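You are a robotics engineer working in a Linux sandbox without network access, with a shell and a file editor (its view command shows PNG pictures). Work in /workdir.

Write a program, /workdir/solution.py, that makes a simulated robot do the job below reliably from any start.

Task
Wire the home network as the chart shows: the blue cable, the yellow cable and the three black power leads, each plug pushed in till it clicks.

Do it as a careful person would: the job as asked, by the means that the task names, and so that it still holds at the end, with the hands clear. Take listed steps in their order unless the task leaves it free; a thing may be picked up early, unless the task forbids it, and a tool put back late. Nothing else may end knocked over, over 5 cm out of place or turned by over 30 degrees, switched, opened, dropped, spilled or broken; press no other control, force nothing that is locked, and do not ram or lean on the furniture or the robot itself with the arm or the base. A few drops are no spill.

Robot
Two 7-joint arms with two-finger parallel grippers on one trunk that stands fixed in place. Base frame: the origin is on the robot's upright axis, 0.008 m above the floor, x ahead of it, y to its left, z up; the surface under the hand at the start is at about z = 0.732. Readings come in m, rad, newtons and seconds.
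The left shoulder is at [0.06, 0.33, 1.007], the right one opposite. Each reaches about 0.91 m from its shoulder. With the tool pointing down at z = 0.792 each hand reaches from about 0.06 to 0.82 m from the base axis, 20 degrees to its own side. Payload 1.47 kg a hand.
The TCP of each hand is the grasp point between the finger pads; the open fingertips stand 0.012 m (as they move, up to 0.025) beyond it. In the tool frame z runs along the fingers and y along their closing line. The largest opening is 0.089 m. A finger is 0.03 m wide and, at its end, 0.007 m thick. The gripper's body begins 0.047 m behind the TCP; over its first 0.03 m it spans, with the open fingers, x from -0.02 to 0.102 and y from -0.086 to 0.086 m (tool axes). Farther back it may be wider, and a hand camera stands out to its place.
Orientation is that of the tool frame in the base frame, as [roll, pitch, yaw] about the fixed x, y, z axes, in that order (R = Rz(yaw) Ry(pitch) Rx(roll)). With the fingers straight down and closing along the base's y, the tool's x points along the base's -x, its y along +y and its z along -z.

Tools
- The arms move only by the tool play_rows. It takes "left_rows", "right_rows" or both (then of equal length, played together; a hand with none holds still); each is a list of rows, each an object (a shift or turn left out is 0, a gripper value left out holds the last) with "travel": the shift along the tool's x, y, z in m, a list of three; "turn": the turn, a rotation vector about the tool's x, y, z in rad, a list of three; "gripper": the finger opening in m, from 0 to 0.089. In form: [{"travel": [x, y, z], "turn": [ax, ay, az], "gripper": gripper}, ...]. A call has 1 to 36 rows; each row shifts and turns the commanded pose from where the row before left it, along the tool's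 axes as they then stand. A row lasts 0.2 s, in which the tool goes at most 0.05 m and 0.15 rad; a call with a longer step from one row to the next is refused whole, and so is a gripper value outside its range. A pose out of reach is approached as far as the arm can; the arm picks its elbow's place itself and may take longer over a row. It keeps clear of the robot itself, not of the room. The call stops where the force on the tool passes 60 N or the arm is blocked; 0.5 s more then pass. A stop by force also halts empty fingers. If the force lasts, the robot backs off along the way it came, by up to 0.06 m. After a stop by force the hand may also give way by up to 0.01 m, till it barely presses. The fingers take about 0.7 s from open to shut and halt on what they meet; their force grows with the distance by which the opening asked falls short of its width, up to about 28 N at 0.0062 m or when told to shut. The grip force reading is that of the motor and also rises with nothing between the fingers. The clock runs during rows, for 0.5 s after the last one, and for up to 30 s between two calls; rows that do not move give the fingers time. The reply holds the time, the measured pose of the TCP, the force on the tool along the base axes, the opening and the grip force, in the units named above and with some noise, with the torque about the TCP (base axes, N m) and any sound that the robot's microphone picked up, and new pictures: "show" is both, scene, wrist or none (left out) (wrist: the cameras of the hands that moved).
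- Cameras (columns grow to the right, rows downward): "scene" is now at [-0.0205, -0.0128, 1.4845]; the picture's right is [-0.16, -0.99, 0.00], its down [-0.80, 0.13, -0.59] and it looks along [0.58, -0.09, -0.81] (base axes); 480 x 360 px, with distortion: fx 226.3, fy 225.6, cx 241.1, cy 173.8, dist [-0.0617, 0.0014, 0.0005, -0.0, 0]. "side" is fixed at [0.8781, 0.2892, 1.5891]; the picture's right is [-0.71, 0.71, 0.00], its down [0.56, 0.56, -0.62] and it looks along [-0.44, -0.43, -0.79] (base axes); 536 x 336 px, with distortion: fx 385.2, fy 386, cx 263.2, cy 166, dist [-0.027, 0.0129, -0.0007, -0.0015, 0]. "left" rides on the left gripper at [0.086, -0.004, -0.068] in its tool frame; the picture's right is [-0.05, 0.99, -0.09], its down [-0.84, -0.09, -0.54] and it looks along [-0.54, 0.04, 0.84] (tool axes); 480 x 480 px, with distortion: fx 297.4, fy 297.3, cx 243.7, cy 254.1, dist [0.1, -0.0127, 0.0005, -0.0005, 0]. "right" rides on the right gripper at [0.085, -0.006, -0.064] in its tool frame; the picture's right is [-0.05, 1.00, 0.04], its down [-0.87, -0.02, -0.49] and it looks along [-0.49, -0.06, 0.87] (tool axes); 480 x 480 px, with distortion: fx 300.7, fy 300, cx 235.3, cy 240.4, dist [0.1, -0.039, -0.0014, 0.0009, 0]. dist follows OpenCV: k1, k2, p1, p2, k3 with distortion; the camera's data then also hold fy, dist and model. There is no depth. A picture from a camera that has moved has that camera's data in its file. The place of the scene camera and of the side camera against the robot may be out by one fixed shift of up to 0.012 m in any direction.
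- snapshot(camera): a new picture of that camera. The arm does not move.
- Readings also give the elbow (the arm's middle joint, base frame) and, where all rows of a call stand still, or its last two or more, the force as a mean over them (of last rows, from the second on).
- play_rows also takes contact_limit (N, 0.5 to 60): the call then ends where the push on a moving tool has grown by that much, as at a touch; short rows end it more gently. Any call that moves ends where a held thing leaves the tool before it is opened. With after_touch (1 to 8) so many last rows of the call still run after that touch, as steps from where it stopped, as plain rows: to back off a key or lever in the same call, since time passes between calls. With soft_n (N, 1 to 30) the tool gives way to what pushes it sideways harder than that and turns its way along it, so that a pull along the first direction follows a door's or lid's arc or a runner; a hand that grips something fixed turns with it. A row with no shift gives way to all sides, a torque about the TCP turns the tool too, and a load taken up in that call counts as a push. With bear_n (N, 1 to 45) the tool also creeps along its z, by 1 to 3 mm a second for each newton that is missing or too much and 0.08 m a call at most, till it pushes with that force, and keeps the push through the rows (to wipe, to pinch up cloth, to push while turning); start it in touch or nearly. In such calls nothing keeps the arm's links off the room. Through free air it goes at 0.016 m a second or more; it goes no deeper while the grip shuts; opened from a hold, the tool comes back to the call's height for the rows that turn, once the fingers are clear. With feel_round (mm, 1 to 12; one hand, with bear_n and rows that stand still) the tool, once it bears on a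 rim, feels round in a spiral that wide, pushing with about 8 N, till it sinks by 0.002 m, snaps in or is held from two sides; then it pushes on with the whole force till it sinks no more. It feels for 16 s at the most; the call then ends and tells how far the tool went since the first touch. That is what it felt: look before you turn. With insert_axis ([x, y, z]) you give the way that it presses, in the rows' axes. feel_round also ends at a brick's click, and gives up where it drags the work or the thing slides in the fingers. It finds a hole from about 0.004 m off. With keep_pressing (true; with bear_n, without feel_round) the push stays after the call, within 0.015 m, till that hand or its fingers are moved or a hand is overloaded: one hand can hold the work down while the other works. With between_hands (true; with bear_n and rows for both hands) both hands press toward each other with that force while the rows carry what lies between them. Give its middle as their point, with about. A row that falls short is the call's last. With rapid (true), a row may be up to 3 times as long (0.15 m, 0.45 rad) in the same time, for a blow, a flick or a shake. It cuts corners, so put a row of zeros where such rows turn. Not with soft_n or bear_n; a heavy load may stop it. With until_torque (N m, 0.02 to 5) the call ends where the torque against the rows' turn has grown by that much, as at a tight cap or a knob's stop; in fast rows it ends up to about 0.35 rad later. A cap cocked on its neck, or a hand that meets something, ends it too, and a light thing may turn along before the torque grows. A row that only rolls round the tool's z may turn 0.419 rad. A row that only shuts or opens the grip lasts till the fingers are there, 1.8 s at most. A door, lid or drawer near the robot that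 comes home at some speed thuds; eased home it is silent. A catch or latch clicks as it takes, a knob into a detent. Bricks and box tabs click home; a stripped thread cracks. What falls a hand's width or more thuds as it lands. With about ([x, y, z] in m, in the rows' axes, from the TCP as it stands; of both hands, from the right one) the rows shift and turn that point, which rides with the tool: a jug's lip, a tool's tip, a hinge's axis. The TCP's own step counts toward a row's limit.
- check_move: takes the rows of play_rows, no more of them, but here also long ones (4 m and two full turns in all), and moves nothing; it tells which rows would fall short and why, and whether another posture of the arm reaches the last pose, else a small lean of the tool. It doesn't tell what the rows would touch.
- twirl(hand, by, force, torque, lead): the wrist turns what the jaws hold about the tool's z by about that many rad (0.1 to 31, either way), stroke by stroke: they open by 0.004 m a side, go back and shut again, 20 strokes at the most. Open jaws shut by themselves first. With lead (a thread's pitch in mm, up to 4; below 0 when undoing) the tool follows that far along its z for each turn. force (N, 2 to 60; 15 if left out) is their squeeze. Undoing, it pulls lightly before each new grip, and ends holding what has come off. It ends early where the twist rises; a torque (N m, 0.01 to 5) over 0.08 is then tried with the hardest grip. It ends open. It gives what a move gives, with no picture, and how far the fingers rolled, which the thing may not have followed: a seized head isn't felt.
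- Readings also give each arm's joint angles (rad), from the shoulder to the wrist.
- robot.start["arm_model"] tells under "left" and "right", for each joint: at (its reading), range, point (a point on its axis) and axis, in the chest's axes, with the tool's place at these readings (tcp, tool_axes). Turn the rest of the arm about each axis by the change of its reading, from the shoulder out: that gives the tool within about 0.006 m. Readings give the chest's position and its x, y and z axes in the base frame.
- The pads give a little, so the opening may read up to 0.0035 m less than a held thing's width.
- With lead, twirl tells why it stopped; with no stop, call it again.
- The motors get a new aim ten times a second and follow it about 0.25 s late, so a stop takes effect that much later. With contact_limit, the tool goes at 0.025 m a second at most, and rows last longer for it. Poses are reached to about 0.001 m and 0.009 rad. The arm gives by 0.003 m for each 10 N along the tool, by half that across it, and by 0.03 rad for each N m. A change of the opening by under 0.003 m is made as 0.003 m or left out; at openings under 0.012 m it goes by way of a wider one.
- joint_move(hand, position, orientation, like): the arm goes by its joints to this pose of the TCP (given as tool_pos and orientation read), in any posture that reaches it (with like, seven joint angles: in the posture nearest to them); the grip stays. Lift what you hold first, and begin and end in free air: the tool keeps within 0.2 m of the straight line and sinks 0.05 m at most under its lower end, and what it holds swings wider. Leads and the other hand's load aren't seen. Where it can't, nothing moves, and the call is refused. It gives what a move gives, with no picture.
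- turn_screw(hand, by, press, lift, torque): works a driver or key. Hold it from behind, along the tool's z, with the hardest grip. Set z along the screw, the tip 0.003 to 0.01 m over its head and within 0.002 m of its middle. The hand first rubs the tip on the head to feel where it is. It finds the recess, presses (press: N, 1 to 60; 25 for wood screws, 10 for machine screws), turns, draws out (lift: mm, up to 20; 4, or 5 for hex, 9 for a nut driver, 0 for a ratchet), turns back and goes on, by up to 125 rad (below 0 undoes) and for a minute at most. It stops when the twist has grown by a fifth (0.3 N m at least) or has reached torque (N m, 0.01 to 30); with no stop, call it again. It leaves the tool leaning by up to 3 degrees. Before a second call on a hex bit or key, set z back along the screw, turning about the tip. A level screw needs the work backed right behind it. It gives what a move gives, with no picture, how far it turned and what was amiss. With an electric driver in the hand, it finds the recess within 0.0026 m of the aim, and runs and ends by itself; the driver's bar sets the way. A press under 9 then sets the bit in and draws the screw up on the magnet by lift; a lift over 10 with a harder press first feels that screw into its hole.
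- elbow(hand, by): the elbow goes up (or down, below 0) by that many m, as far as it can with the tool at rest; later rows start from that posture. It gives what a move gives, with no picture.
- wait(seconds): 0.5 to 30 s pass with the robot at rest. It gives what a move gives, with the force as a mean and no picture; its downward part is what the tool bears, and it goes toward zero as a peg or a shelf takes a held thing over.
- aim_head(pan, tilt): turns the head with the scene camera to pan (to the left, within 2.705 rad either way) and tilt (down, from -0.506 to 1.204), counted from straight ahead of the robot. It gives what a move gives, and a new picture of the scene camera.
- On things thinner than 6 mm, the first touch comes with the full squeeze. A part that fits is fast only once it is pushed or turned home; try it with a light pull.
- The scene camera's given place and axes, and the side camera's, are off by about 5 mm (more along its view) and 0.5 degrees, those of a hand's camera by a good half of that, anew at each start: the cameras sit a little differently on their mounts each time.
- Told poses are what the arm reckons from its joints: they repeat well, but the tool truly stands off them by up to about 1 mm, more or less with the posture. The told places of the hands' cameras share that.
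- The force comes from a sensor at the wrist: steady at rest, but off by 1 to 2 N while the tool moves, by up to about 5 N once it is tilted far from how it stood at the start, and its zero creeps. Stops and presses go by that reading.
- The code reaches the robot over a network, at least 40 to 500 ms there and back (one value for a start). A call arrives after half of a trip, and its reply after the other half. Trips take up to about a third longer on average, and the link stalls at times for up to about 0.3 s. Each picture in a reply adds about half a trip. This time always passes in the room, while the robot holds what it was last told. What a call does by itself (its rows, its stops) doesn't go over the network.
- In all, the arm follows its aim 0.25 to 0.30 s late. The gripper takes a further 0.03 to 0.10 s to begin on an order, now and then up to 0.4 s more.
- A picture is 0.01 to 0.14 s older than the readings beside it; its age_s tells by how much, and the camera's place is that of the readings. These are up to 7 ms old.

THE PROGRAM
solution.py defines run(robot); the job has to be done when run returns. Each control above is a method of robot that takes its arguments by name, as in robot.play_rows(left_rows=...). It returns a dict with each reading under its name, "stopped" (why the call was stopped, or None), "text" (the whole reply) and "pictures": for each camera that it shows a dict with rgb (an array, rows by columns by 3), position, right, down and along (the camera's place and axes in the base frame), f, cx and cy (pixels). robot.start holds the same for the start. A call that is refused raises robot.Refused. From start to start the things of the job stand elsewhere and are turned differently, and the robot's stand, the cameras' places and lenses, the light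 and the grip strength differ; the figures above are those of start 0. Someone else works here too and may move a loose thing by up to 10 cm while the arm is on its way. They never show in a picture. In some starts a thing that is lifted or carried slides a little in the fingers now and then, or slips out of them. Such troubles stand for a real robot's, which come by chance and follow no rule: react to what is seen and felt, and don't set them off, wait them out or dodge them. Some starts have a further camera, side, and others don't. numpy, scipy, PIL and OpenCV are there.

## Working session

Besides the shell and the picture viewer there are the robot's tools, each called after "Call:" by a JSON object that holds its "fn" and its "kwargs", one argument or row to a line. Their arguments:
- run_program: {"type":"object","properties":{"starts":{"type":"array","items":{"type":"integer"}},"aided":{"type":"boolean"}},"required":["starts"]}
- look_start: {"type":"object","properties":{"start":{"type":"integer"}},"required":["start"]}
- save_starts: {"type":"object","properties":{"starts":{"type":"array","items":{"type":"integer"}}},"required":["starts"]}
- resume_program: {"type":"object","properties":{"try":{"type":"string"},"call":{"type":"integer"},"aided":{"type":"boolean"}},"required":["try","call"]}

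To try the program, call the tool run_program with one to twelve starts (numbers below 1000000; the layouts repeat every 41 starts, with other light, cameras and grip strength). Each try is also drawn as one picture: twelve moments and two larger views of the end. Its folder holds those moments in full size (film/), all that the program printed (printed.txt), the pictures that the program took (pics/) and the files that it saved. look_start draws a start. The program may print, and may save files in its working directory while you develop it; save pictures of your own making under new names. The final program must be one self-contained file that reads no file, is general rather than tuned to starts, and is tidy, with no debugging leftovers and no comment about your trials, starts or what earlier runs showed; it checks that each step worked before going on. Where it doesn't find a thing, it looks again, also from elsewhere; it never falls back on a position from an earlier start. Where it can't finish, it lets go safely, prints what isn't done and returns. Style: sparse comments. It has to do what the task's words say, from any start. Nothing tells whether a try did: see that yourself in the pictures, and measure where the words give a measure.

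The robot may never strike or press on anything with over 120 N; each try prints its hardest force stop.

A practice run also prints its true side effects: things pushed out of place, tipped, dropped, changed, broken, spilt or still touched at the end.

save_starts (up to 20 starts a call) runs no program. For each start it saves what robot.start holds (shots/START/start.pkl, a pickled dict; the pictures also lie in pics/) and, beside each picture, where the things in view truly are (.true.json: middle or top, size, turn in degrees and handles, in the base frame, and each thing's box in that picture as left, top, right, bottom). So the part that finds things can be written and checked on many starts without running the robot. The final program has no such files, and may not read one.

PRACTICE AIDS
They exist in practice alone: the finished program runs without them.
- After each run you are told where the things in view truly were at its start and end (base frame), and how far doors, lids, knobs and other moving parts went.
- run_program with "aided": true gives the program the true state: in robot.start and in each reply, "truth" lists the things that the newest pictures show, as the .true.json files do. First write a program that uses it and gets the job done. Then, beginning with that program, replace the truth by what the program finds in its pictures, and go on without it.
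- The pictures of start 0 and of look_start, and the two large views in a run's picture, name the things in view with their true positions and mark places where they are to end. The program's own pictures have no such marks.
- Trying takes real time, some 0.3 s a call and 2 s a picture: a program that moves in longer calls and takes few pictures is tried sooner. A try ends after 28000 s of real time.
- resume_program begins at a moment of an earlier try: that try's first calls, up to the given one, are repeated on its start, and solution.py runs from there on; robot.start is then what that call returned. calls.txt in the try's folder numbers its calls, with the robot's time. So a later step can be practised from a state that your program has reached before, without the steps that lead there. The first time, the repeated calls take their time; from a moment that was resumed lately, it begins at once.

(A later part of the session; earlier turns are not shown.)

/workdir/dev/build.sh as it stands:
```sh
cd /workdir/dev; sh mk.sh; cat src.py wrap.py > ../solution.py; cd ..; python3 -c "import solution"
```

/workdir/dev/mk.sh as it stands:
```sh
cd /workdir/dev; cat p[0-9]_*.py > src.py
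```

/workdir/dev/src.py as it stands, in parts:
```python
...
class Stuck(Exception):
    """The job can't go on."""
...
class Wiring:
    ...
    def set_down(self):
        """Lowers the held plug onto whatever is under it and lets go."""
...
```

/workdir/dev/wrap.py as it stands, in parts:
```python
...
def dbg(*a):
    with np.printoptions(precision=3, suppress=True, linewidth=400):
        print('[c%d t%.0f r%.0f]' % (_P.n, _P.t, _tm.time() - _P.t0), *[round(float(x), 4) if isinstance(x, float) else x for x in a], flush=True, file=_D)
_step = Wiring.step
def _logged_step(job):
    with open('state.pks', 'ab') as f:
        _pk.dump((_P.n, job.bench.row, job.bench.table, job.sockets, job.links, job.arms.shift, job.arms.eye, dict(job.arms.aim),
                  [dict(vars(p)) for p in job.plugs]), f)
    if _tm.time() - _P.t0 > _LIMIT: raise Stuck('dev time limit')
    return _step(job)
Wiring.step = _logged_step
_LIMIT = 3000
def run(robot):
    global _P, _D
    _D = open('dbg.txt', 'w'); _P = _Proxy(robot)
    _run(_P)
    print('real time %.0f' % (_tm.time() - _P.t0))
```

Call:
{"fn": "run_program", "kwargs": {
  "starts": [0,3,6,10,14,25,34,1],
  "aided": true
}}

```text
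start 0: the program crashed; ended at 71 s after 26 calls; force stops 0; side effects: none; picture: runs/012_start0/film.png
truly, at the start (base frame, m): blue network cable middle [0.397, -0.168, 0.735]; blue network plug middle [0.347, 0.12, 0.739], turned 26.0 degrees; blue network plug middle [0.325, -0.452, 0.739], turned 153.0 degrees; yellow network cable middle [0.449, -0.022, 0.735]; yellow network plug middle [0.408, 0.192, 0.739], turned 33.0 degrees; yellow network plug middle [0.443, -0.245, 0.739], turned 175.0 degrees; black power lead middle [0.468, -0.226, 0.735]; black power plug middle [0.508, 0.051, 0.738], turned -13.0 degrees; black power plug middle [0.45, -0.506, 0.738], turned 164.0 degrees; black power lead middle [0.477, -0.003, 0.734]; black power plug middle [0.443, 0.272, 0.738], turned 5.0 degrees; black power plug middle [0.487, -0.284, 0.738], turned -178.0 degrees; black power lead middle [0.51, -0.091, 0.734]; black power plug middle [0.562, 0.158, 0.738], turned -40.0 degrees; black power plug middle [0.503, -0.363, 0.738], turned 173.0 degrees
truly, at the end (base frame, m): blue network cable middle [0.397, -0.168, 0.735]; blue network plug middle [0.347, 0.12, 0.739], turned 26.0 degrees; blue network plug middle [0.325, -0.452, 0.739], turned 153.0 degrees; yellow network cable middle [0.449, -0.022, 0.735]; yellow network plug middle [0.408, 0.192, 0.739], turned 33.0 degrees; yellow network plug middle [0.443, -0.245, 0.739], turned 175.0 degrees; black power lead middle [0.468, -0.226, 0.735]; black power plug middle [0.508, 0.051, 0.738], turned -13.0 degrees; black power plug middle [0.45, -0.506, 0.738], turned 164.0 degrees; black power lead middle [0.477, -0.003, 0.734]; black power plug middle [0.443, 0.272,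 0.738], turned 5.0 degrees; black power plug middle [0.487, -0.284, 0.738], turned -178.0 degrees; black power lead middle [0.51, -0.091, 0.734]; black power plug middle [0.562, 0.158, 0.738], turned -40.0 degrees; black power plug middle [0.503, -0.363, 0.738], turned 173.0 degrees
Traceback (most recent call last):
  File "solution.py", line 1504, in run
    _run(_P)
    ~~~~^^^^
  File "solution.py", line 1450, in run
    part()
    ~~~~^^
  File "solution.py", line 1434, in work
    self.step()
    ~~~~~~~~~^^
  File "solution.py", line 1495, in _logged_step
    _pk.dump((_P.n, job.bench.row, job.bench.table, job.sockets, job.links, job.arms.shift, job.arms.eye, dict(job.arms.aim),
                                                                                                               ^^^^^^^^^^^^
AttributeError: 'Arms' object has no attribute 'aim'

start 3: the program crashed; ended at 63 s after 26 calls; force stops 0; side effects: none; picture: runs/012_start3/film.png
truly, at the start (base frame, m): blue network cable middle [0.311, -0.012, 0.754]; blue network plug middle [0.317, 0.288, 0.756], turned 4.0 degrees; blue network plug middle [0.264, -0.308, 0.756], turned 166.0 degrees; yellow network cable middle [0.299, -0.103, 0.754]; yellow network plug middle [0.255, 0.113, 0.756], turned 17.0 degrees; yellow network plug middle [0.328, -0.322, 0.756], turned -171.0 degrees; black power lead middle [0.388, -0.227, 0.752]; black power plug middle [0.373, 0.043, 0.755], turned 5.0 degrees; black power plug middle [0.429, -0.466, 0.755], turned -120.0 degrees; black power lead middle [0.463, -0.217, 0.752]; black power plug middle [0.406, 0.053, 0.755], turned 28.0 degrees; black power plug middle [0.494, -0.492, 0.755], turned -151.0 degrees; black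 power lead middle [0.491, -0.042, 0.752]; black power plug middle [0.519, 0.232, 0.755], turned 4.0 degrees; black power plug middle [0.524, -0.316, 0.755], turned -175.0 degrees; wiring chart middle [0.768, -0.001, 0.874], turned -89.0 degrees
truly, at the end (base frame, m): blue network cable middle [0.311, -0.012, 0.754]; blue network plug middle [0.317, 0.288, 0.756], turned 4.0 degrees; blue network plug middle [0.264, -0.308, 0.756], turned 166.0 degrees; yellow network cable middle [0.299, -0.103, 0.754]; yellow network plug middle [0.255, 0.113, 0.756], turned 17.0 degrees; yellow network plug middle [0.328, -0.322, 0.756], turned -171.0 degrees; black power lead middle [0.388, -0.227, 0.752]; black power plug middle [0.373, 0.043, 0.755], turned 5.0 degrees; black power plug middle [0.429, -0.466, 0.755], turned -120.0 degrees; black power lead middle [0.463, -0.217, 0.752]; black power plug middle [0.406, 0.053, 0.755], turned 28.0 degrees; black power plug middle [0.494, -0.492, 0.755], turned -151.0 degrees; black power lead middle [0.491, -0.042, 0.752]; black power plug middle [0.519, 0.232, 0.755], turned 4.0 degrees; black power plug middle [0.524, -0.316, 0.755], turned -175.0 degrees
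Traceback (most recent call last):
  File "solution.py", line 1504, in run
    _run(_P)
    ~~~~^^^^
  File "solution.py", line 1450, in run
    part()
    ~~~~^^
  File "solution.py", line 1434, in work
    self.step()
    ~~~~~~~~~^^
  File "solution.py", line 1495, in _logged_step
    _pk.dump((_P.n, job.bench.row, job.bench.table, job.sockets, job.links, job.arms.shift, job.arms.eye, dict(job.arms.aim),
                                                                                                               ^^^^^^^^^^^^
AttributeError: 'Arms' object has no attribute 'aim'

start 6: the program crashed; ended at 69 s after 26 calls; force stops 0; side effects: none; picture: runs/012_start6/film.png
truly, at the start (base frame, m): blue network cable middle [0.319, 0.081, 0.751]; blue network plug middle [0.297, 0.384, 0.755], turned 4.0 degrees; blue network plug middle [0.341, -0.221, 0.755], turned -176.0 degrees; yellow network cable middle [0.252, 0.094, 0.751]; yellow network plug middle [0.346, 0.278, 0.756], turned -41.0 degrees; yellow network plug middle [0.3, -0.093, 0.755], turned -139.0 degrees; black power lead middle [0.497, 0.084, 0.751]; black power plug middle [0.492, 0.366, 0.754], turned 1.0 degrees; black power plug middle [0.503, -0.197, 0.754], turned -179.0 degrees; black power lead middle [0.49, 0.029, 0.752]; black power plug middle [0.534, 0.305, 0.754], turned -10.0 degrees; black power plug middle [0.4, -0.226, 0.754], turned 140.0 degrees; black power lead middle [0.456, 0.022, 0.752]; black power plug middle [0.377, 0.287, 0.754], turned 26.0 degrees; black power plug middle [0.543, -0.236, 0.755], turned -158.0 degrees; wiring chart middle [0.807, 0.091, 0.883], turned -88.0 degrees
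truly, at the end (base frame, m): blue network cable middle [0.319, 0.081, 0.751]; blue network plug middle [0.297, 0.384, 0.755], turned 4.0 degrees; blue network plug middle [0.341, -0.221, 0.755], turned -176.0 degrees; yellow network cable middle [0.252, 0.094, 0.751]; yellow network plug middle [0.346, 0.278, 0.756], turned -41.0 degrees; yellow network plug middle [0.3, -0.093, 0.755], turned -139.0 degrees; black power lead middle [0.497, 0.084, 0.751]; black power plug middle [0.492, 0.366, 0.754], turned 1.0 degrees; black power plug middle [0.503, -0.197, 0.754], turned -179.0 degrees; black power lead middle [0.49, 0.029, 0.752]; black power plug middle [0.534, 0.305, 0.754], turned -10.0 degrees; black power plug middle [0.4, -0.226, 0.754], turned 140.0 degrees; black power lead middle [0.456, 0.022, 0.752]; black power plug middle [0.377, 0.287, 0.754], turned 26.0 degrees; black power plug middle [0.543, -0.236, 0.755], turned -158.0 degrees; wiring chart middle [0.807, 0.091, 0.883], turned -88.0 degrees
Traceback (most recent call last):
  File "solution.py", line 1504, in run
    _run(_P)
    ~~~~^^^^
  File "solution.py", line 1450, in run
    part()
    ~~~~^^
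  File "solution.py", line 1434, in work
    self.step()
    ~~~~~~~~~^^
  File "solution.py", line 1495, in _logged_step
    _pk.dump((_P.n, job.bench.row, job.bench.table, job.sockets, job.links, job.arms.shift, job.arms.eye, dict(job.arms.aim),
                                                                                                               ^^^^^^^^^^^^
AttributeError: 'Arms' object has no attribute 'aim'

start 10: the program crashed; ended at 74 s after 26 calls; force stops 0; side effects: none; picture: runs/012_start10/film.png
truly, at the start (base frame, m): blue network cable middle [0.405, -0.143, 0.734]; blue network plug middle [0.409, 0.144, 0.738], turned 16.0 degrees; blue network plug middle [0.425, -0.41, 0.738], turned -139.0 degrees; yellow network cable middle [0.471, 0.036, 0.736]; yellow network plug middle [0.462, 0.251, 0.738], turned -20.0 degrees; yellow network plug middle [0.537, -0.174, 0.739], turned -169.0 degrees; black power lead middle [0.506, -0.02, 0.736]; black power plug middle [0.586, 0.235, 0.738], turned 17.0 degrees; black power plug middle [0.42, -0.258, 0.738], turned -149.0 degrees; black power lead middle [0.665, -0.135, 0.735]; black power plug middle [0.647, 0.128, 0.738], turned 23.0 degrees; black power plug middle [0.61, -0.393, 0.738], turned 145.0 degrees; black power lead middle [0.619, -0.126, 0.734]; black power plug middle [0.689, 0.145, 0.738], turned -11.0 degrees; black power plug middle [0.532, -0.392, 0.738], turned 156.0 degrees
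truly, at the end (base frame, m): blue network cable middle [0.405, -0.143, 0.734]; blue network plug middle [0.409, 0.144, 0.738], turned 16.0 degrees; blue network plug middle [0.425, -0.41, 0.738], turned -139.0 degrees; yellow network cable middle [0.471, 0.036, 0.736]; yellow network plug middle [0.462, 0.251, 0.738], turned -20.0 degrees; yellow network plug middle [0.537, -0.174, 0.739], turned -169.0 degrees; black power lead middle [0.506, -0.02, 0.736]; black power plug middle [0.586, 0.235, 0.738], turned 17.0 degrees; black power plug middle [0.42, -0.258, 0.738], turned -149.0 degrees; black power lead middle [0.665, -0.135, 0.735]; black power plug middle [0.647, 0.128, 0.738], turned 23.0 degrees; black power plug middle [0.61, -0.393, 0.738], turned 145.0 degrees; black power lead middle [0.619, -0.126, 0.734]; black power plug middle [0.689, 0.145, 0.738], turned -11.0 degrees; black power plug middle [0.532, -0.392, 0.738], turned 156.0 degrees
Traceback (most recent call last):
  File "solution.py", line 1504, in run
    _run(_P)
    ~~~~^^^^
  File "solution.py", line 1450, in run
    part()
    ~~~~^^
  File "solution.py", line 1434, in work
    self.step()
    ~~~~~~~~~^^
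  File "solution.py", line 1495, in _logged_step
    _pk.dump((_P.n, job.bench.row, job.bench.table, job.sockets, job.links, job.arms.shift, job.arms.eye, dict(job.arms.aim),
                                                                                                               ^^^^^^^^^^^^
AttributeError: 'Arms' object has no attribute 'aim'

start 14: the program crashed; ended at 68 s after 26 calls; force stops 0; side effects: none; picture: runs/012_start14/film.png
truly, at the start (base frame, m): blue network cable middle [0.343, -0.059, 0.74]; blue network plug middle [0.372, 0.243, 0.743], turned -7.0 degrees; blue network plug middle [0.338, -0.361, 0.743], turned 172.0 degrees; yellow network cable middle [0.448, 0.06, 0.741]; yellow network plug middle [0.518, 0.27, 0.743], turned -13.0 degrees; yellow network plug middle [0.35, -0.14, 0.744], turned 151.0 degrees; black power lead middle [0.412, -0.004, 0.739]; black power plug middle [0.399, 0.268, 0.743], turned 19.0 degrees; black power plug middle [0.404, -0.278, 0.743], turned 156.0 degrees; black power lead middle [0.524, -0.074, 0.739]; black power plug middle [0.572, 0.193, 0.743], turned -24.0 degrees; black power plug middle [0.552, -0.345, 0.743], turned 179.0 degrees; black power lead middle [0.477, -0.138, 0.74]; black power plug middle [0.573, 0.121, 0.743], turned -13.0 degrees; black power plug middle [0.436, -0.412, 0.743], turned 163.0 degrees
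truly, at the end (base frame, m): blue network cable middle [0.343, -0.059, 0.74]; blue network plug middle [0.372, 0.243, 0.743], turned -7.0 degrees; blue network plug middle [0.338, -0.361, 0.743], turned 172.0 degrees; yellow network cable middle [0.448, 0.06, 0.741]; yellow network plug middle [0.518, 0.27, 0.743], turned -13.0 degrees; yellow network plug middle [0.35, -0.14, 0.744], turned 151.0 degrees; black power lead middle [0.412, -0.004, 0.739]; black power plug middle [0.399, 0.268, 0.743], turned 19.0 degrees; black power plug middle [0.404, -0.278, 0.743], turned 156.0 degrees; black power lead middle [0.524, -0.074, 0.739]; black power plug middle [0.572, 0.193, 0.743], turned -24.0 degrees; black power plug middle [0.552, -0.345, 0.743], turned 179.0 degrees; black power lead middle [0.477, -0.138, 0.74]; black power plug middle [0.573, 0.121, 0.743], turned -13.0 degrees; black power plug middle [0.436, -0.412, 0.743], turned 163.0 degrees; wiring chart middle [0.826, -0.122, 0.86], turned -89.0 degrees
Traceback (most recent call last):
  File "solution.py", line 1504, in run
    _run(_P)
    ~~~~^^^^
  File "solution.py", line 1450, in run
    part()
    ~~~~^^
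  File "solution.py", line 1434, in work
    self.step()
    ~~~~~~~~~^^
  File "solution.py", line 1495, in _logged_step
    _pk.dump((_P.n, job.bench.row, job.bench.table, job.sockets, job.links, job.arms.shift, job.arms.eye, dict(job.arms.aim),
                                                                                                               ^^^^^^^^^^^^
AttributeError: 'Arms' object has no attribute 'aim'

start 25: the program crashed; ended at 65 s after 26 calls; force stops 0; side effects: none; picture: runs/012_start25/film.png
truly, at the start (base frame, m): blue network cable middle [0.412, 0.01, 0.738]; blue network plug middle [0.378, 0.248, 0.739], turned -50.0 degrees; blue network plug middle [0.364, -0.245, 0.738], turned 139.0 degrees; yellow network cable middle [0.334, 0.049, 0.735]; yellow network plug middle [0.292, 0.252, 0.738], turned 34.0 degrees; yellow network plug middle [0.29, -0.162, 0.738], turned 177.0 degrees; black power lead middle [0.467, 0.038, 0.734]; black power plug middle [0.42, 0.282, 0.738], turned 64.0 degrees; black power plug middle [0.48, -0.209, 0.738], turned 179.0 degrees; black power lead middle [0.441, -0.093, 0.735]; black power plug middle [0.42, 0.146, 0.738], turned 57.0 degrees; black power plug middle [0.418, -0.34, 0.738], turned 131.0 degrees; black power lead middle [0.497, -0.041, 0.734]; black power plug middle [0.513, 0.235, 0.738], turned -17.0 degrees; black power plug middle [0.56, -0.309, 0.738], turned -167.0 degrees
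truly, at the end (base frame, m): blue network cable middle [0.412, 0.01, 0.738]; blue network plug middle [0.378, 0.248, 0.739], turned -50.0 degrees; blue network plug middle [0.364, -0.245, 0.738], turned 139.0 degrees; yellow network cable middle [0.334, 0.049, 0.735]; yellow network plug middle [0.292, 0.252, 0.738], turned 34.0 degrees; yellow network plug middle [0.29, -0.162, 0.738], turned 177.0 degrees; black power lead middle [0.467, 0.038, 0.734]; black power plug middle [0.42, 0.282, 0.738], turned 64.0 degrees; black power plug middle [0.48, -0.209, 0.738], turned 179.0 degrees; black power lead middle [0.441, -0.093, 0.735]; black power plug middle [0.42, 0.146, 0.738], turned 57.0 degrees; black power plug middle [0.418, -0.34, 0.738], turned 131.0 degrees; black power lead middle [0.497, -0.041, 0.734]; black power plug middle [0.513, 0.235, 0.738], turned -17.0 degrees; black power plug middle [0.56, -0.309, 0.738], turned -167.0 degrees
Traceback (most recent call last):
  File "solution.py", line 1504, in run
    _run(_P)
    ~~~~^^^^
  File "solution.py", line 1450, in run
    part()
    ~~~~^^
  File "solution.py", line 1434, in work
    self.step()
    ~~~~~~~~~^^
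  File "solution.py", line 1495, in _logged_step
    _pk.dump((_P.n, job.bench.row, job.bench.table, job.sockets, job.links, job.arms.shift, job.arms.eye, dict(job.arms.aim),
                                                                                                               ^^^^^^^^^^^^
AttributeError: 'Arms' object has no attribute 'aim'

start 34: the program crashed; ended at 62 s after 26 calls; force stops 0; side effects: none; picture: runs/012_start34/film.png
truly, at the start (base frame, m): blue network cable middle [0.303, -0.025, 0.737]; blue network plug middle [0.288, 0.256, 0.741], turned -25.0 degrees; blue network plug middle [0.4, -0.308, 0.741], turned -166.0 degrees; yellow network cable middle [0.413, 0.069, 0.737]; yellow network plug middle [0.423, 0.289, 0.741], turned -10.0 degrees; yellow network plug middle [0.474, -0.138, 0.741], turned -150.0 degrees; black power lead middle [0.394, -0.048, 0.736]; black power plug middle [0.391, 0.203, 0.74], turned 5.0 degrees; black power plug middle [0.455, -0.315, 0.74], turned -167.0 degrees; black power lead middle [0.462, 0.045, 0.737]; black power plug middle [0.473, 0.309, 0.74], turned -25.0 degrees; black power plug middle [0.551, -0.21, 0.74], turned -166.0 degrees; black power lead middle [0.516, -0.045, 0.736]; black power plug middle [0.495, 0.236, 0.74], turned 4.0 degrees; black power plug middle [0.539, -0.325, 0.74], turned -176.0 degrees
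truly, at the end (base frame, m): blue network cable middle [0.303, -0.025, 0.737]; blue network plug middle [0.288, 0.256, 0.741], turned -25.0 degrees; blue network plug middle [0.4, -0.308, 0.741], turned -166.0 degrees; yellow network cable middle [0.413, 0.069, 0.737]; yellow network plug middle [0.423, 0.289, 0.741], turned -10.0 degrees; yellow network plug middle [0.474, -0.138, 0.741], turned -150.0 degrees; black power lead middle [0.394, -0.048, 0.736]; black power plug middle [0.391, 0.203, 0.74], turned 5.0 degrees; black power plug middle [0.455, -0.315, 0.74], turned -167.0 degrees; black power lead middle [0.462, 0.045, 0.737]; black power plug middle [0.473, 0.309, 0.74], turned -25.0 degrees; black power plug middle [0.551, -0.21, 0.74], turned -166.0 degrees; black power lead middle [0.516, -0.045, 0.736]; black power plug middle [0.495, 0.236, 0.74], turned 4.0 degrees; black power plug middle [0.539, -0.325, 0.74], turned -176.0 degrees; wiring chart middle [0.833, 0.032, 0.865], turned -81.0 degrees
Traceback (most recent call last):
  File "solution.py", line 1504, in run
    _run(_P)
    ~~~~^^^^
  File "solution.py", line 1450, in run
    part()
    ~~~~^^
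  File "solution.py", line 1434, in work
    self.step()
    ~~~~~~~~~^^
  File "solution.py", line 1495, in _logged_step
    _pk.dump((_P.n, job.bench.row, job.bench.table, job.sockets, job.links, job.arms.shift, job.arms.eye, dict(job.arms.aim),
                                                                                                               ^^^^^^^^^^^^
AttributeError: 'Arms' object has no attribute 'aim'

start 1: the program crashed; ended at 63 s after 26 calls; force stops 0; side effects: none; picture: runs/012_start1/film.png
truly, at the start (base frame, m): blue network cable middle [0.418, -0.126, 0.758]; blue network plug middle [0.536, 0.142, 0.811], turned -27.0 degrees; blue network plug middle [0.293, -0.398, 0.74], turned 149.0 degrees; yellow network cable middle [0.262, 0.008, 0.737]; yellow network plug middle [0.288, 0.225, 0.74], turned -26.0 degrees; yellow network plug middle [0.298, -0.21, 0.74], turned -162.0 degrees; black power lead middle [0.384, -0.196, 0.736]; black power plug middle [0.454, 0.075, 0.739], turned -5.0 degrees; black power plug middle [0.314, -0.465, 0.739], turned 178.0 degrees; black power lead middle [0.341, -0.021, 0.736]; black power plug middle [0.372, 0.239, 0.739], turned -5.0 degrees; black power plug middle [0.329, -0.259, 0.739], turned 118.0 degrees; black power lead middle [0.474, -0.086, 0.736]; black power plug middle [0.431, 0.18, 0.739], turned 46.0 degrees; black power plug middle [0.46, -0.355, 0.739], turned 145.0 degrees; wiring chart middle [0.741, -0.115, 0.859], turned -92.0 degrees
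truly, at the end (base frame, m): blue network cable middle [0.418, -0.126, 0.758]; blue network plug middle [0.536, 0.142, 0.811], turned -27.0 degrees; blue network plug middle [0.293, -0.398, 0.74], turned 149.0 degrees; yellow network cable middle [0.262, 0.008, 0.737]; yellow network plug middle [0.288, 0.225, 0.74], turned -26.0 degrees; yellow network plug middle [0.298, -0.21, 0.74], turned -162.0 degrees; black power lead middle [0.384, -0.196, 0.736]; black power plug middle [0.454, 0.075, 0.739], turned -5.0 degrees; black power plug middle [0.314, -0.465, 0.739], turned 178.0 degrees; black power lead middle [0.341, -0.021, 0.736]; black power plug middle [0.372, 0.239, 0.739], turned -5.0 degrees; black power plug middle [0.329, -0.259, 0.739], turned 118.0 degrees; black power lead middle [0.474, -0.086, 0.736]; black power plug middle [0.431, 0.18, 0.739], turned 46.0 degrees; black power plug middle [0.46, -0.355, 0.739], turned 145.0 degrees; wiring chart middle [0.741, -0.115, 0.859], turned -92.0 degrees
Traceback (most recent call last):
  File "solution.py", line 1504, in run
    _run(_P)
    ~~~~^^^^
  File "solution.py", line 1450, in run
    part()
    ~~~~^^
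  File "solution.py", line 1434, in work
    self.step()
    ~~~~~~~~~^^
  File "solution.py", line 1495, in _logged_step
    _pk.dump((_P.n, job.bench.row, job.bench.table, job.sockets, job.links, job.arms.shift, job.arms.eye, dict(job.arms.aim),
                                                                                                               ^^^^^^^^^^^^
AttributeError: 'Arms' object has no attribute 'aim'
```

```bash
cd /workdir/dev && python3 - <<'E'
s=open('wrap.py').read()
s=s.replace("job.arms.aim","job.arms.now")
s=s.replace("""    return _step(job)
""","""    try:
        return _step(job)
    except (Stuck, _P.Refused):
        raise
    except Exception:
        dbg('CRASH', _tb.format_exc()); _P.crashes = getattr(_P, '__dict__').get('crashes', 0) + 1
        if _P.crashes > 2: raise Stuck('crashes')
        if job.hold: job.set_down()
""")
open('wrap.py','w').write(s)
E
sh build.sh; for n in 0 3 6 10 14 25 34 1; do grep -h -e survey -e JOINT ../runs/012_start$n/dbg.txt | sed 's/^\[[^]]*\]//' | tr -d "'" | tr '\n' ' ' | cut -c1-620; echo; done
```

```text
 JOINT_MOVE  JOINT_MOVE  survey black [0.91 0.83 0.81 0.78 0.74 0.67 0.31 0.25 0.24] [a0(-48,205,7,99 m0.91), a1(578,81,7,-87 m0.83), a2(167,120,7,80 m0.74), a3(499,106,7,-80 m0.81), a4(53,76,7,54 m0.67), a5(725,121,7,-95 m0.78)]  survey yellow [0.9  0.85] [l6(37,230,7,129 m0.85), l7(463,153,7,-87 m0.90)]  survey blue [0.95 0.87] [u8(115,285,7,125 m0.87), u9(681,249,7,-110 m0.95)] 

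 JOINT_MOVE  JOINT_MOVE  survey black [0.89 0.84 0.82 0.78 0.72 0.69 0.33 0.27 0.23] [a0(-3,20,7,93 m0.89), a1(719,50,7,-60 m0.84), a2(176,133,7,119 m0.78), a3(543,18,7,-86 m0.82), a4(184,167,7,97 m0.69), a5(694,115,7,-30 m0.72)]  survey yellow [0.8  0.57] [l6(117,281,7,108 m0.80), l7(547,214,7,-82 m0.57)]  survey blue [0.97 0.88] [u8(-58,221,7,93 m0.97), u9(534,276,7,-105 m0.88)] 

 JOINT_MOVE  JOINT_MOVE  survey black [0.85 0.79 0.77 0.76 0.69 0.66 0.34 0.29 0.29] [a0(61,20,7,72 m0.76), a1(600,33,7,-69 m0.85), a2(73,178,7,113 m0.69), a3(585,175,7,-133 m0.79), a4(0,59,7,87 m0.66), a5(558,72,7,-88 m0.77)]  survey yellow [0.69 0.52] [l6(82,210,7,46 m0.69), l7(445,272,7,-51 m0.52)]  survey blue [0.98 0.63] [u8(-26,252,7,91 m0.98), u9(574,234,7,-88 m0.63)] 

 JOINT_MOVE  JOINT_MOVE  survey black [0.85 0.84 0.82 0.8  0.8  0.78 0.32 0.25 0.23] [a0(152,50,7,112 m0.84), a1(671,165,7,-108 m0.85), a2(136,8,7,82 m0.82), a3(673,87,7,-123 m0.80), a4(45,110,7,108 m0.80), a5(537,276,7,-56 m0.78)]  survey yellow [0.92 0.89] [l6(30,235,7,71 m0.92), l7(451,158,7,-78 m0.89)]  survey blue [0.94 0.88] [u8(138,287,7,104 m0.88), u9(688,274,7,-48 m0.94)] 

 JOINT_MOVE  JOINT_MOVE  survey black [0.89 0.89 0.85 0.8  0.8  0.69 0.32 0.29 0.28] [a0(131,22,7,83 m0.85), a1(672,116,7,-100 m0.89), a2(60,28,7,68 m0.80), a3(540,159,7,-108 m0.89), a4(-3,205,7,113 m0.80), a5(595,5,7,-85 m0.69)]  survey yellow [0.9  0.84] [l6(-10,88,7,83 m0.90), l7(404,221,7,-115 m0.84)]  survey blue [0.98 0.84] [u8(26,231,7,83 m0.98), u9(626,218,7,-93 m0.84)] 

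 JOINT_MOVE  JOINT_MOVE  survey black [0.89 0.78 0.75 0.75 0.75 0.72 0.36 0.31 0.3 ] [a0(0,131,7,151 m0.75), a1(491,89,7,-95 m0.89), a2(135,134,7,148 m0.75), a3(622,155,7,-140 m0.78), a4(50,41,7,73 m0.72), a5(595,12,7,-80 m0.75)]  survey yellow [0.94 0.79] [l6(30,258,7,121 m0.79), l7(436,276,7,-95 m0.94)]  survey blue [0.96 0.86] [u8(35,175,7,39 m0.86), u9(523,204,7,-133 m0.96)] 

 JOINT_MOVE  JOINT_MOVE  survey black [0.88 0.88 0.81 0.8  0.75 0.75 0.37 0.36 0.33] [a0(65,61,7,87 m0.80), a1(606,164,7,-81 m0.88), a2(-9,76,7,57 m0.75), a3(625,83,7,-92 m0.88), a4(86,167,7,87 m0.75), a5(513,57,7,-81 m0.81)]  survey yellow [0.88 0.72] [l6(6,127,7,72 m0.72), l7(430,126,7,-66 m0.88)]  survey blue [0.96 0.89] [u8(22,265,7,57 m0.96), u9(590,218,7,-81 m0.89)] 

 JOINT_MOVE  JOINT_MOVE  survey black [0.86 0.84 0.8  0.79 0.75 0.61 0.4  0.4  0.37] [a0(48,69,7,134 m0.79), a1(584,47,7,-124 m0.86), a2(-12,127,7,85 m0.75), a3(690,195,7,-94 m0.84), a4(154,47,7,85 m0.61), a5(485,175,7,-150 m0.80)]  survey yellow [0.83 0.73] [l6(1,211,7,62 m0.83), l7(433,208,7,-72 m0.73)]  survey blue [0.9 0.8] [u8(89,-34,77,66 m0.80), u9(620,213,7,-124 m0.90)] 
```

Call:
{"fn": "run_program", "kwargs": {
  "starts": [0,3,6,10,14,25],
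  "aided": true
}}

```text
start 0: the program ran to its end; ended at 2204 s after 795 calls; force stops 0; side effects: none; picture: runs/013_start0/film.png
truly, at the start (base frame, m): blue network cable middle [0.397, -0.168, 0.735]; blue network plug middle [0.347, 0.12, 0.739], turned 26.0 degrees; blue network plug middle [0.325, -0.452, 0.739], turned 153.0 degrees; yellow network cable middle [0.449, -0.022, 0.735]; yellow network plug middle [0.408, 0.192, 0.739], turned 33.0 degrees; yellow network plug middle [0.443, -0.245, 0.739], turned 175.0 degrees; black power lead middle [0.468, -0.226, 0.735]; black power plug middle [0.508, 0.051, 0.738], turned -13.0 degrees; black power plug middle [0.45, -0.506, 0.738], turned 164.0 degrees; black power lead middle [0.477, -0.003, 0.734]; black power plug middle [0.443, 0.272, 0.738], turned 5.0 degrees; black power plug middle [0.487, -0.284, 0.738], turned -178.0 degrees; black power lead middle [0.51, -0.091, 0.734]; black power plug middle [0.562, 0.158, 0.738], turned -40.0 degrees; black power plug middle [0.503, -0.363, 0.738], turned 173.0 degrees
truly, at the end (base frame, m): blue network cable middle [0.461, -0.208, 0.752]; blue network plug middle [0.606, -0.034, 0.776], turned -95.0 degrees; blue network plug middle [0.568, -0.408, 0.776], turned -96.0 degrees; yellow network cable middle [0.493, 0.161, 0.746]; yellow network plug middle [0.624, 0.146, 0.776], turned -98.0 degrees; yellow network plug middle [0.531, 0.233, 0.742], turned -48.0 degrees; black power lead middle [0.456, -0.287, 0.75]; black power plug middle [0.581, -0.268, 0.776], turned -96.0 degrees; black power plug middle [0.571, -0.362, 0.776], turned -96.0 degrees; black power lead middle [0.502, 0.029, 0.748];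 black power plug middle [0.629, 0.205, 0.776], turned -96.0 degrees; black power plug middle [0.591, -0.172, 0.776], turned -96.0 degrees; black power lead middle [0.485, -0.085, 0.749]; black power plug middle [0.6, -0.079, 0.776], turned -96.0 degrees; black power plug middle [0.585, -0.22, 0.776], turned -96.0 degrees
Stopped: dev time limit
Not done: a yellow plug is not plugged in
Not done: a yellow plug is not plugged in
real time 3030

start 3: the program ran to its end; ended at 1478 s after 653 calls; force stops 0; side effects: net lead blue a on the floor; net lead blue b on the floor; picture: runs/013_start3/film.png
truly, at the start (base frame, m): blue network cable middle [0.311, -0.012, 0.754]; blue network plug middle [0.317, 0.288, 0.756], turned 4.0 degrees; blue network plug middle [0.264, -0.308, 0.756], turned 166.0 degrees; yellow network cable middle [0.299, -0.103, 0.754]; yellow network plug middle [0.255, 0.113, 0.756], turned 17.0 degrees; yellow network plug middle [0.328, -0.322, 0.756], turned -171.0 degrees; black power lead middle [0.388, -0.227, 0.752]; black power plug middle [0.373, 0.043, 0.755], turned 5.0 degrees; black power plug middle [0.429, -0.466, 0.755], turned -120.0 degrees; black power lead middle [0.463, -0.217, 0.752]; black power plug middle [0.406, 0.053, 0.755], turned 28.0 degrees; black power plug middle [0.494, -0.492, 0.755], turned -151.0 degrees; black power lead middle [0.491, -0.042, 0.752]; black power plug middle [0.519, 0.232, 0.755], turned 4.0 degrees; black power plug middle [0.524, -0.316, 0.755], turned -175.0 degrees; wiring chart middle [0.768, -0.001, 0.874], turned -89.0 degrees
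truly, at the end (base frame, m): blue network cable middle [0.184, 0.167, 0.062]; blue network plug middle [0.166, -0.053, 0.049], turned 126.0 degrees; blue network plug middle [0.201, 0.447, 0.018], turned -88.0 degrees; yellow network cable middle [0.411, 0.115, 0.772]; yellow network plug middle [0.526, 0.169, 0.793], turned -90.0 degrees; yellow network plug middle [0.526, 0.077, 0.793], turned -88.0 degrees; black power lead middle [0.39, -0.298, 0.765]; black power plug middle [0.527, -0.246, 0.793], turned -89.0 degrees; black power plug middle [0.527, -0.341, 0.793], turned -90.0 degrees; black power lead middle [0.398, -0.119, 0.758]; black power plug middle [0.353, 0.05, 0.755], turned 62.0 degrees; black power plug middle [0.526, -0.198, 0.793], turned -90.0 degrees; black power lead middle [0.441, -0.025, 0.763]; black power plug middle [0.525, -0.056, 0.793], turned 101.0 degrees; black power plug middle [0.525, -0.15, 0.793], turned -89.0 degrees
Stopped: dev time limit
Not done: a black plug is not plugged in
Not done: a blue plug is not plugged in
Not done: a blue plug is not plugged in
real time 3027

start 6: the program ran to its end; ended at 1224 s after 498 calls; force stops 0; side effects: none; picture: runs/013_start6/film.png
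truly, at the start (base frame, m): blue network cable middle [0.319, 0.081, 0.751]; blue network plug middle [0.297, 0.384, 0.755], turned 4.0 degrees; blue network plug middle [0.341, -0.221, 0.755], turned -176.0 degrees; yellow network cable middle [0.252, 0.094, 0.751]; yellow network plug middle [0.346, 0.278, 0.756], turned -41.0 degrees; yellow network plug middle [0.3, -0.093, 0.755], turned -139.0 degrees; black power lead middle [0.497, 0.084, 0.751]; black power plug middle [0.492, 0.366, 0.754], turned 1.0 degrees; black power plug middle [0.503, -0.197, 0.754], turned -179.0 degrees; black power lead middle [0.49, 0.029, 0.752]; black power plug middle [0.534, 0.305, 0.754], turned -10.0 degrees; black power plug middle [0.4, -0.226, 0.754], turned 140.0 degrees; black power lead middle [0.456, 0.022, 0.752]; black power plug middle [0.377, 0.287, 0.754], turned 26.0 degrees; black power plug middle [0.543, -0.236, 0.755], turned -158.0 degrees; wiring chart middle [0.807, 0.091, 0.883], turned -88.0 degrees
truly, at the end (base frame, m): blue network cable middle [0.43, -0.066, 0.768]; blue network plug middle [0.549, 0.127, 0.792], turned -88.0 degrees; blue network plug middle [0.565, -0.25, 0.792], turned -88.0 degrees; yellow network cable middle [0.428, 0.25, 0.772]; yellow network plug middle [0.541, 0.306, 0.792], turned -89.0 degrees; yellow network plug middle [0.546, 0.215, 0.792], turned -88.0 degrees; black power lead middle [0.463, 0.146, 0.764]; black power plug middle [0.538, 0.366, 0.792], turned -88.0 degrees; black power plug middle [0.553, -0.013, 0.792], turned -88.0 degrees; black power lead middle [0.425, 0.043, 0.765]; black power plug middle [0.549, 0.081, 0.793], turned -88.0 degrees; black power plug middle [0.554, -0.061, 0.793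], turned -87.0 degrees; black power lead middle [0.47, -0.085, 0.77]; black power plug middle [0.557, -0.109, 0.792], turned -88.0 degrees; black power plug middle [0.561, -0.204, 0.792], turned 92.0 degrees
real time 1848

start 10: the program ran to its end; ended at 1304 s after 495 calls; force stops 0; side effects: none; picture: runs/013_start10/film.png
truly, at the start (base frame, m): blue network cable middle [0.405, -0.143, 0.734]; blue network plug middle [0.409, 0.144, 0.738], turned 16.0 degrees; blue network plug middle [0.425, -0.41, 0.738], turned -139.0 degrees; yellow network cable middle [0.471, 0.036, 0.736]; yellow network plug middle [0.462, 0.251, 0.738], turned -20.0 degrees; yellow network plug middle [0.537, -0.174, 0.739], turned -169.0 degrees; black power lead middle [0.506, -0.02, 0.736]; black power plug middle [0.586, 0.235, 0.738], turned 17.0 degrees; black power plug middle [0.42, -0.258, 0.738], turned -149.0 degrees; black power lead middle [0.665, -0.135, 0.735]; black power plug middle [0.647, 0.128, 0.738], turned 23.0 degrees; black power plug middle [0.61, -0.393, 0.738], turned 145.0 degrees; black power lead middle [0.619, -0.126, 0.734]; black power plug middle [0.689, 0.145, 0.738], turned -11.0 degrees; black power plug middle [0.532, -0.392, 0.738], turned 156.0 degrees
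truly, at the end (base frame, m): blue network cable middle [0.566, -0.172, 0.751]; blue network plug middle [0.684, 0.042, 0.776], turned -90.0 degrees; blue network plug middle [0.684, -0.334, 0.776], turned -90.0 degrees; yellow network cable middle [0.62, 0.099, 0.77]; yellow network plug middle [0.684, 0.221, 0.776], turned -88.0 degrees; yellow network plug middle [0.684, 0.13, 0.776], turned -88.0 degrees; black power lead middle [0.601, 0.067, 0.758]; black power plug middle [0.682, 0.281, 0.776], turned -90.0 degrees; black power plug middle [0.682, -0.098, 0.776], turned -90.0 degrees; black power lead middle [0.627, -0.129, 0.765]; black power plug middle [0.682, -0.193, 0.776], turned -92.0 degrees; black power plug middle [0.683, -0.288, 0.776], turned -91.0 degrees; black power lead middle [0.617, -0.119, 0.752]; black power plug middle [0.682, -0.004, 0.776], turned -90.0 degrees; black power plug middle [0.683, -0.146, 0.776], turned -90.0 degrees
real time 1765

start 14: the program ran to its end; ended at 1472 s after 634 calls; force stops 0; side effects: net lead yellow b on the floor; picture: runs/013_start14/film.png
truly, at the start (base frame, m): blue network cable middle [0.343, -0.059, 0.74]; blue network plug middle [0.372, 0.243, 0.743], turned -7.0 degrees; blue network plug middle [0.338, -0.361, 0.743], turned 172.0 degrees; yellow network cable middle [0.448, 0.06, 0.741]; yellow network plug middle [0.518, 0.27, 0.743], turned -13.0 degrees; yellow network plug middle [0.35, -0.14, 0.744], turned 151.0 degrees; black power lead middle [0.412, -0.004, 0.739]; black power plug middle [0.399, 0.268, 0.743], turned 19.0 degrees; black power plug middle [0.404, -0.278, 0.743], turned 156.0 degrees; black power lead middle [0.524, -0.074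, 0.739]; black power plug middle [0.572, 0.193, 0.743], turned -24.0 degrees; black power plug middle [0.552, -0.345, 0.743], turned 179.0 degrees; black power lead middle [0.477, -0.138, 0.74]; black power plug middle [0.573, 0.121, 0.743], turned -13.0 degrees; black power plug middle [0.436, -0.412, 0.743], turned 163.0 degrees
truly, at the end (base frame, m): blue network cable middle [0.434, -0.17, 0.755]; blue network plug middle [0.574, 0.012, 0.781], turned -94.0 degrees; blue network plug middle [0.545, -0.364, 0.781], turned -95.0 degrees; yellow network cable middle [0.287, 0.106, 0.028]; yellow network plug middle [0.084, 0.14, 0.053], turned 58.0 degrees; yellow network plug middle [0.478, 0.189, 0.003], turned -52.0 degrees; black power lead middle [0.482, 0.04, 0.754]; black power plug middle [0.591, 0.25, 0.781], turned -94.0 degrees; black power plug middle [0.562, -0.128, 0.781], turned -94.0 degrees; black power lead middle [0.539, -0.074, 0.754]; black power plug middle [0.569, -0.034, 0.781], turned -94.0 degrees; black power plug middle [0.558, -0.175, 0.781], turned -94.0 degrees; black power lead middle [0.446, -0.194, 0.758]; black power plug middle [0.554, -0.223, 0.781], turned -95.0 degrees; black power plug middle [0.547, -0.318, 0.781], turned 145.0 degrees
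Stopped: dev time limit
Not done: a yellow plug is not plugged in
Not done: a yellow plug is not plugged in
real time 3027

start 25: the program ran to its end; ended at 1753 s after 711 calls; force stops 1, the hardest at 74 N; side effects: none; picture: runs/013_start25/film.png
truly, at the start (base frame, m): blue network cable middle [0.412, 0.01, 0.738]; blue network plug middle [0.378, 0.248, 0.739], turned -50.0 degrees; blue network plug middle [0.364, -0.245, 0.738], turned 139.0 degrees; yellow network cable middle [0.334, 0.049, 0.735]; yellow network plug middle [0.292, 0.252, 0.738], turned 34.0 degrees; yellow network plug middle [0.29, -0.162, 0.738], turned 177.0 degrees; black power lead middle [0.467, 0.038, 0.734]; black power plug middle [0.42, 0.282, 0.738], turned 64.0 degrees; black power plug middle [0.48, -0.209, 0.738], turned 179.0 degrees; black power lead middle [0.441, -0.093, 0.735]; black power plug middle [0.42, 0.146, 0.738], turned 57.0 degrees; black power plug middle [0.418, -0.34, 0.738], turned 131.0 degrees; black power lead middle [0.497, -0.041, 0.734]; black power plug middle [0.513, 0.235, 0.738], turned -17.0 degrees; black power plug middle [0.56, -0.309, 0.738], turned -167.0 degrees
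truly, at the end (base frame, m): blue network cable middle [0.431, -0.142, 0.749]; blue network plug middle [0.547, 0.047, 0.776], turned -89.0 degrees; blue network plug middle [0.56, -0.329, 0.775], turned -88.0 degrees; yellow network cable middle [0.426, 0.166, 0.755]; yellow network plug middle [0.541, 0.226, 0.776], turned -87.0 degrees; yellow network plug middle [0.544, 0.134, 0.775], turned -86.0 degrees; black power lead middle [0.461, 0.066, 0.743]; black power plug middle [0.537, 0.285, 0.775], turned -84.0 degrees; black power plug middle [0.55, -0.093, 0.775], turned -87.0 degrees; black power lead middle [0.438, -0.125, 0.751]; black power plug middle [0.553, -0.189, 0.775], turned -89.0 degrees; black power plug middle [0.552, -0.141, 0.777], turned 1.0 degrees; black power lead middle [0.448, -0.113, 0.748]; black power plug middle [0.546, 0.001, 0.776], turned -88.0 degrees; black power plug middle [0.364, -0.214, 0.738], turned -103.0 degrees
Stopped: dev time limit
Not done: a black plug is not plugged in
real time 3010
```

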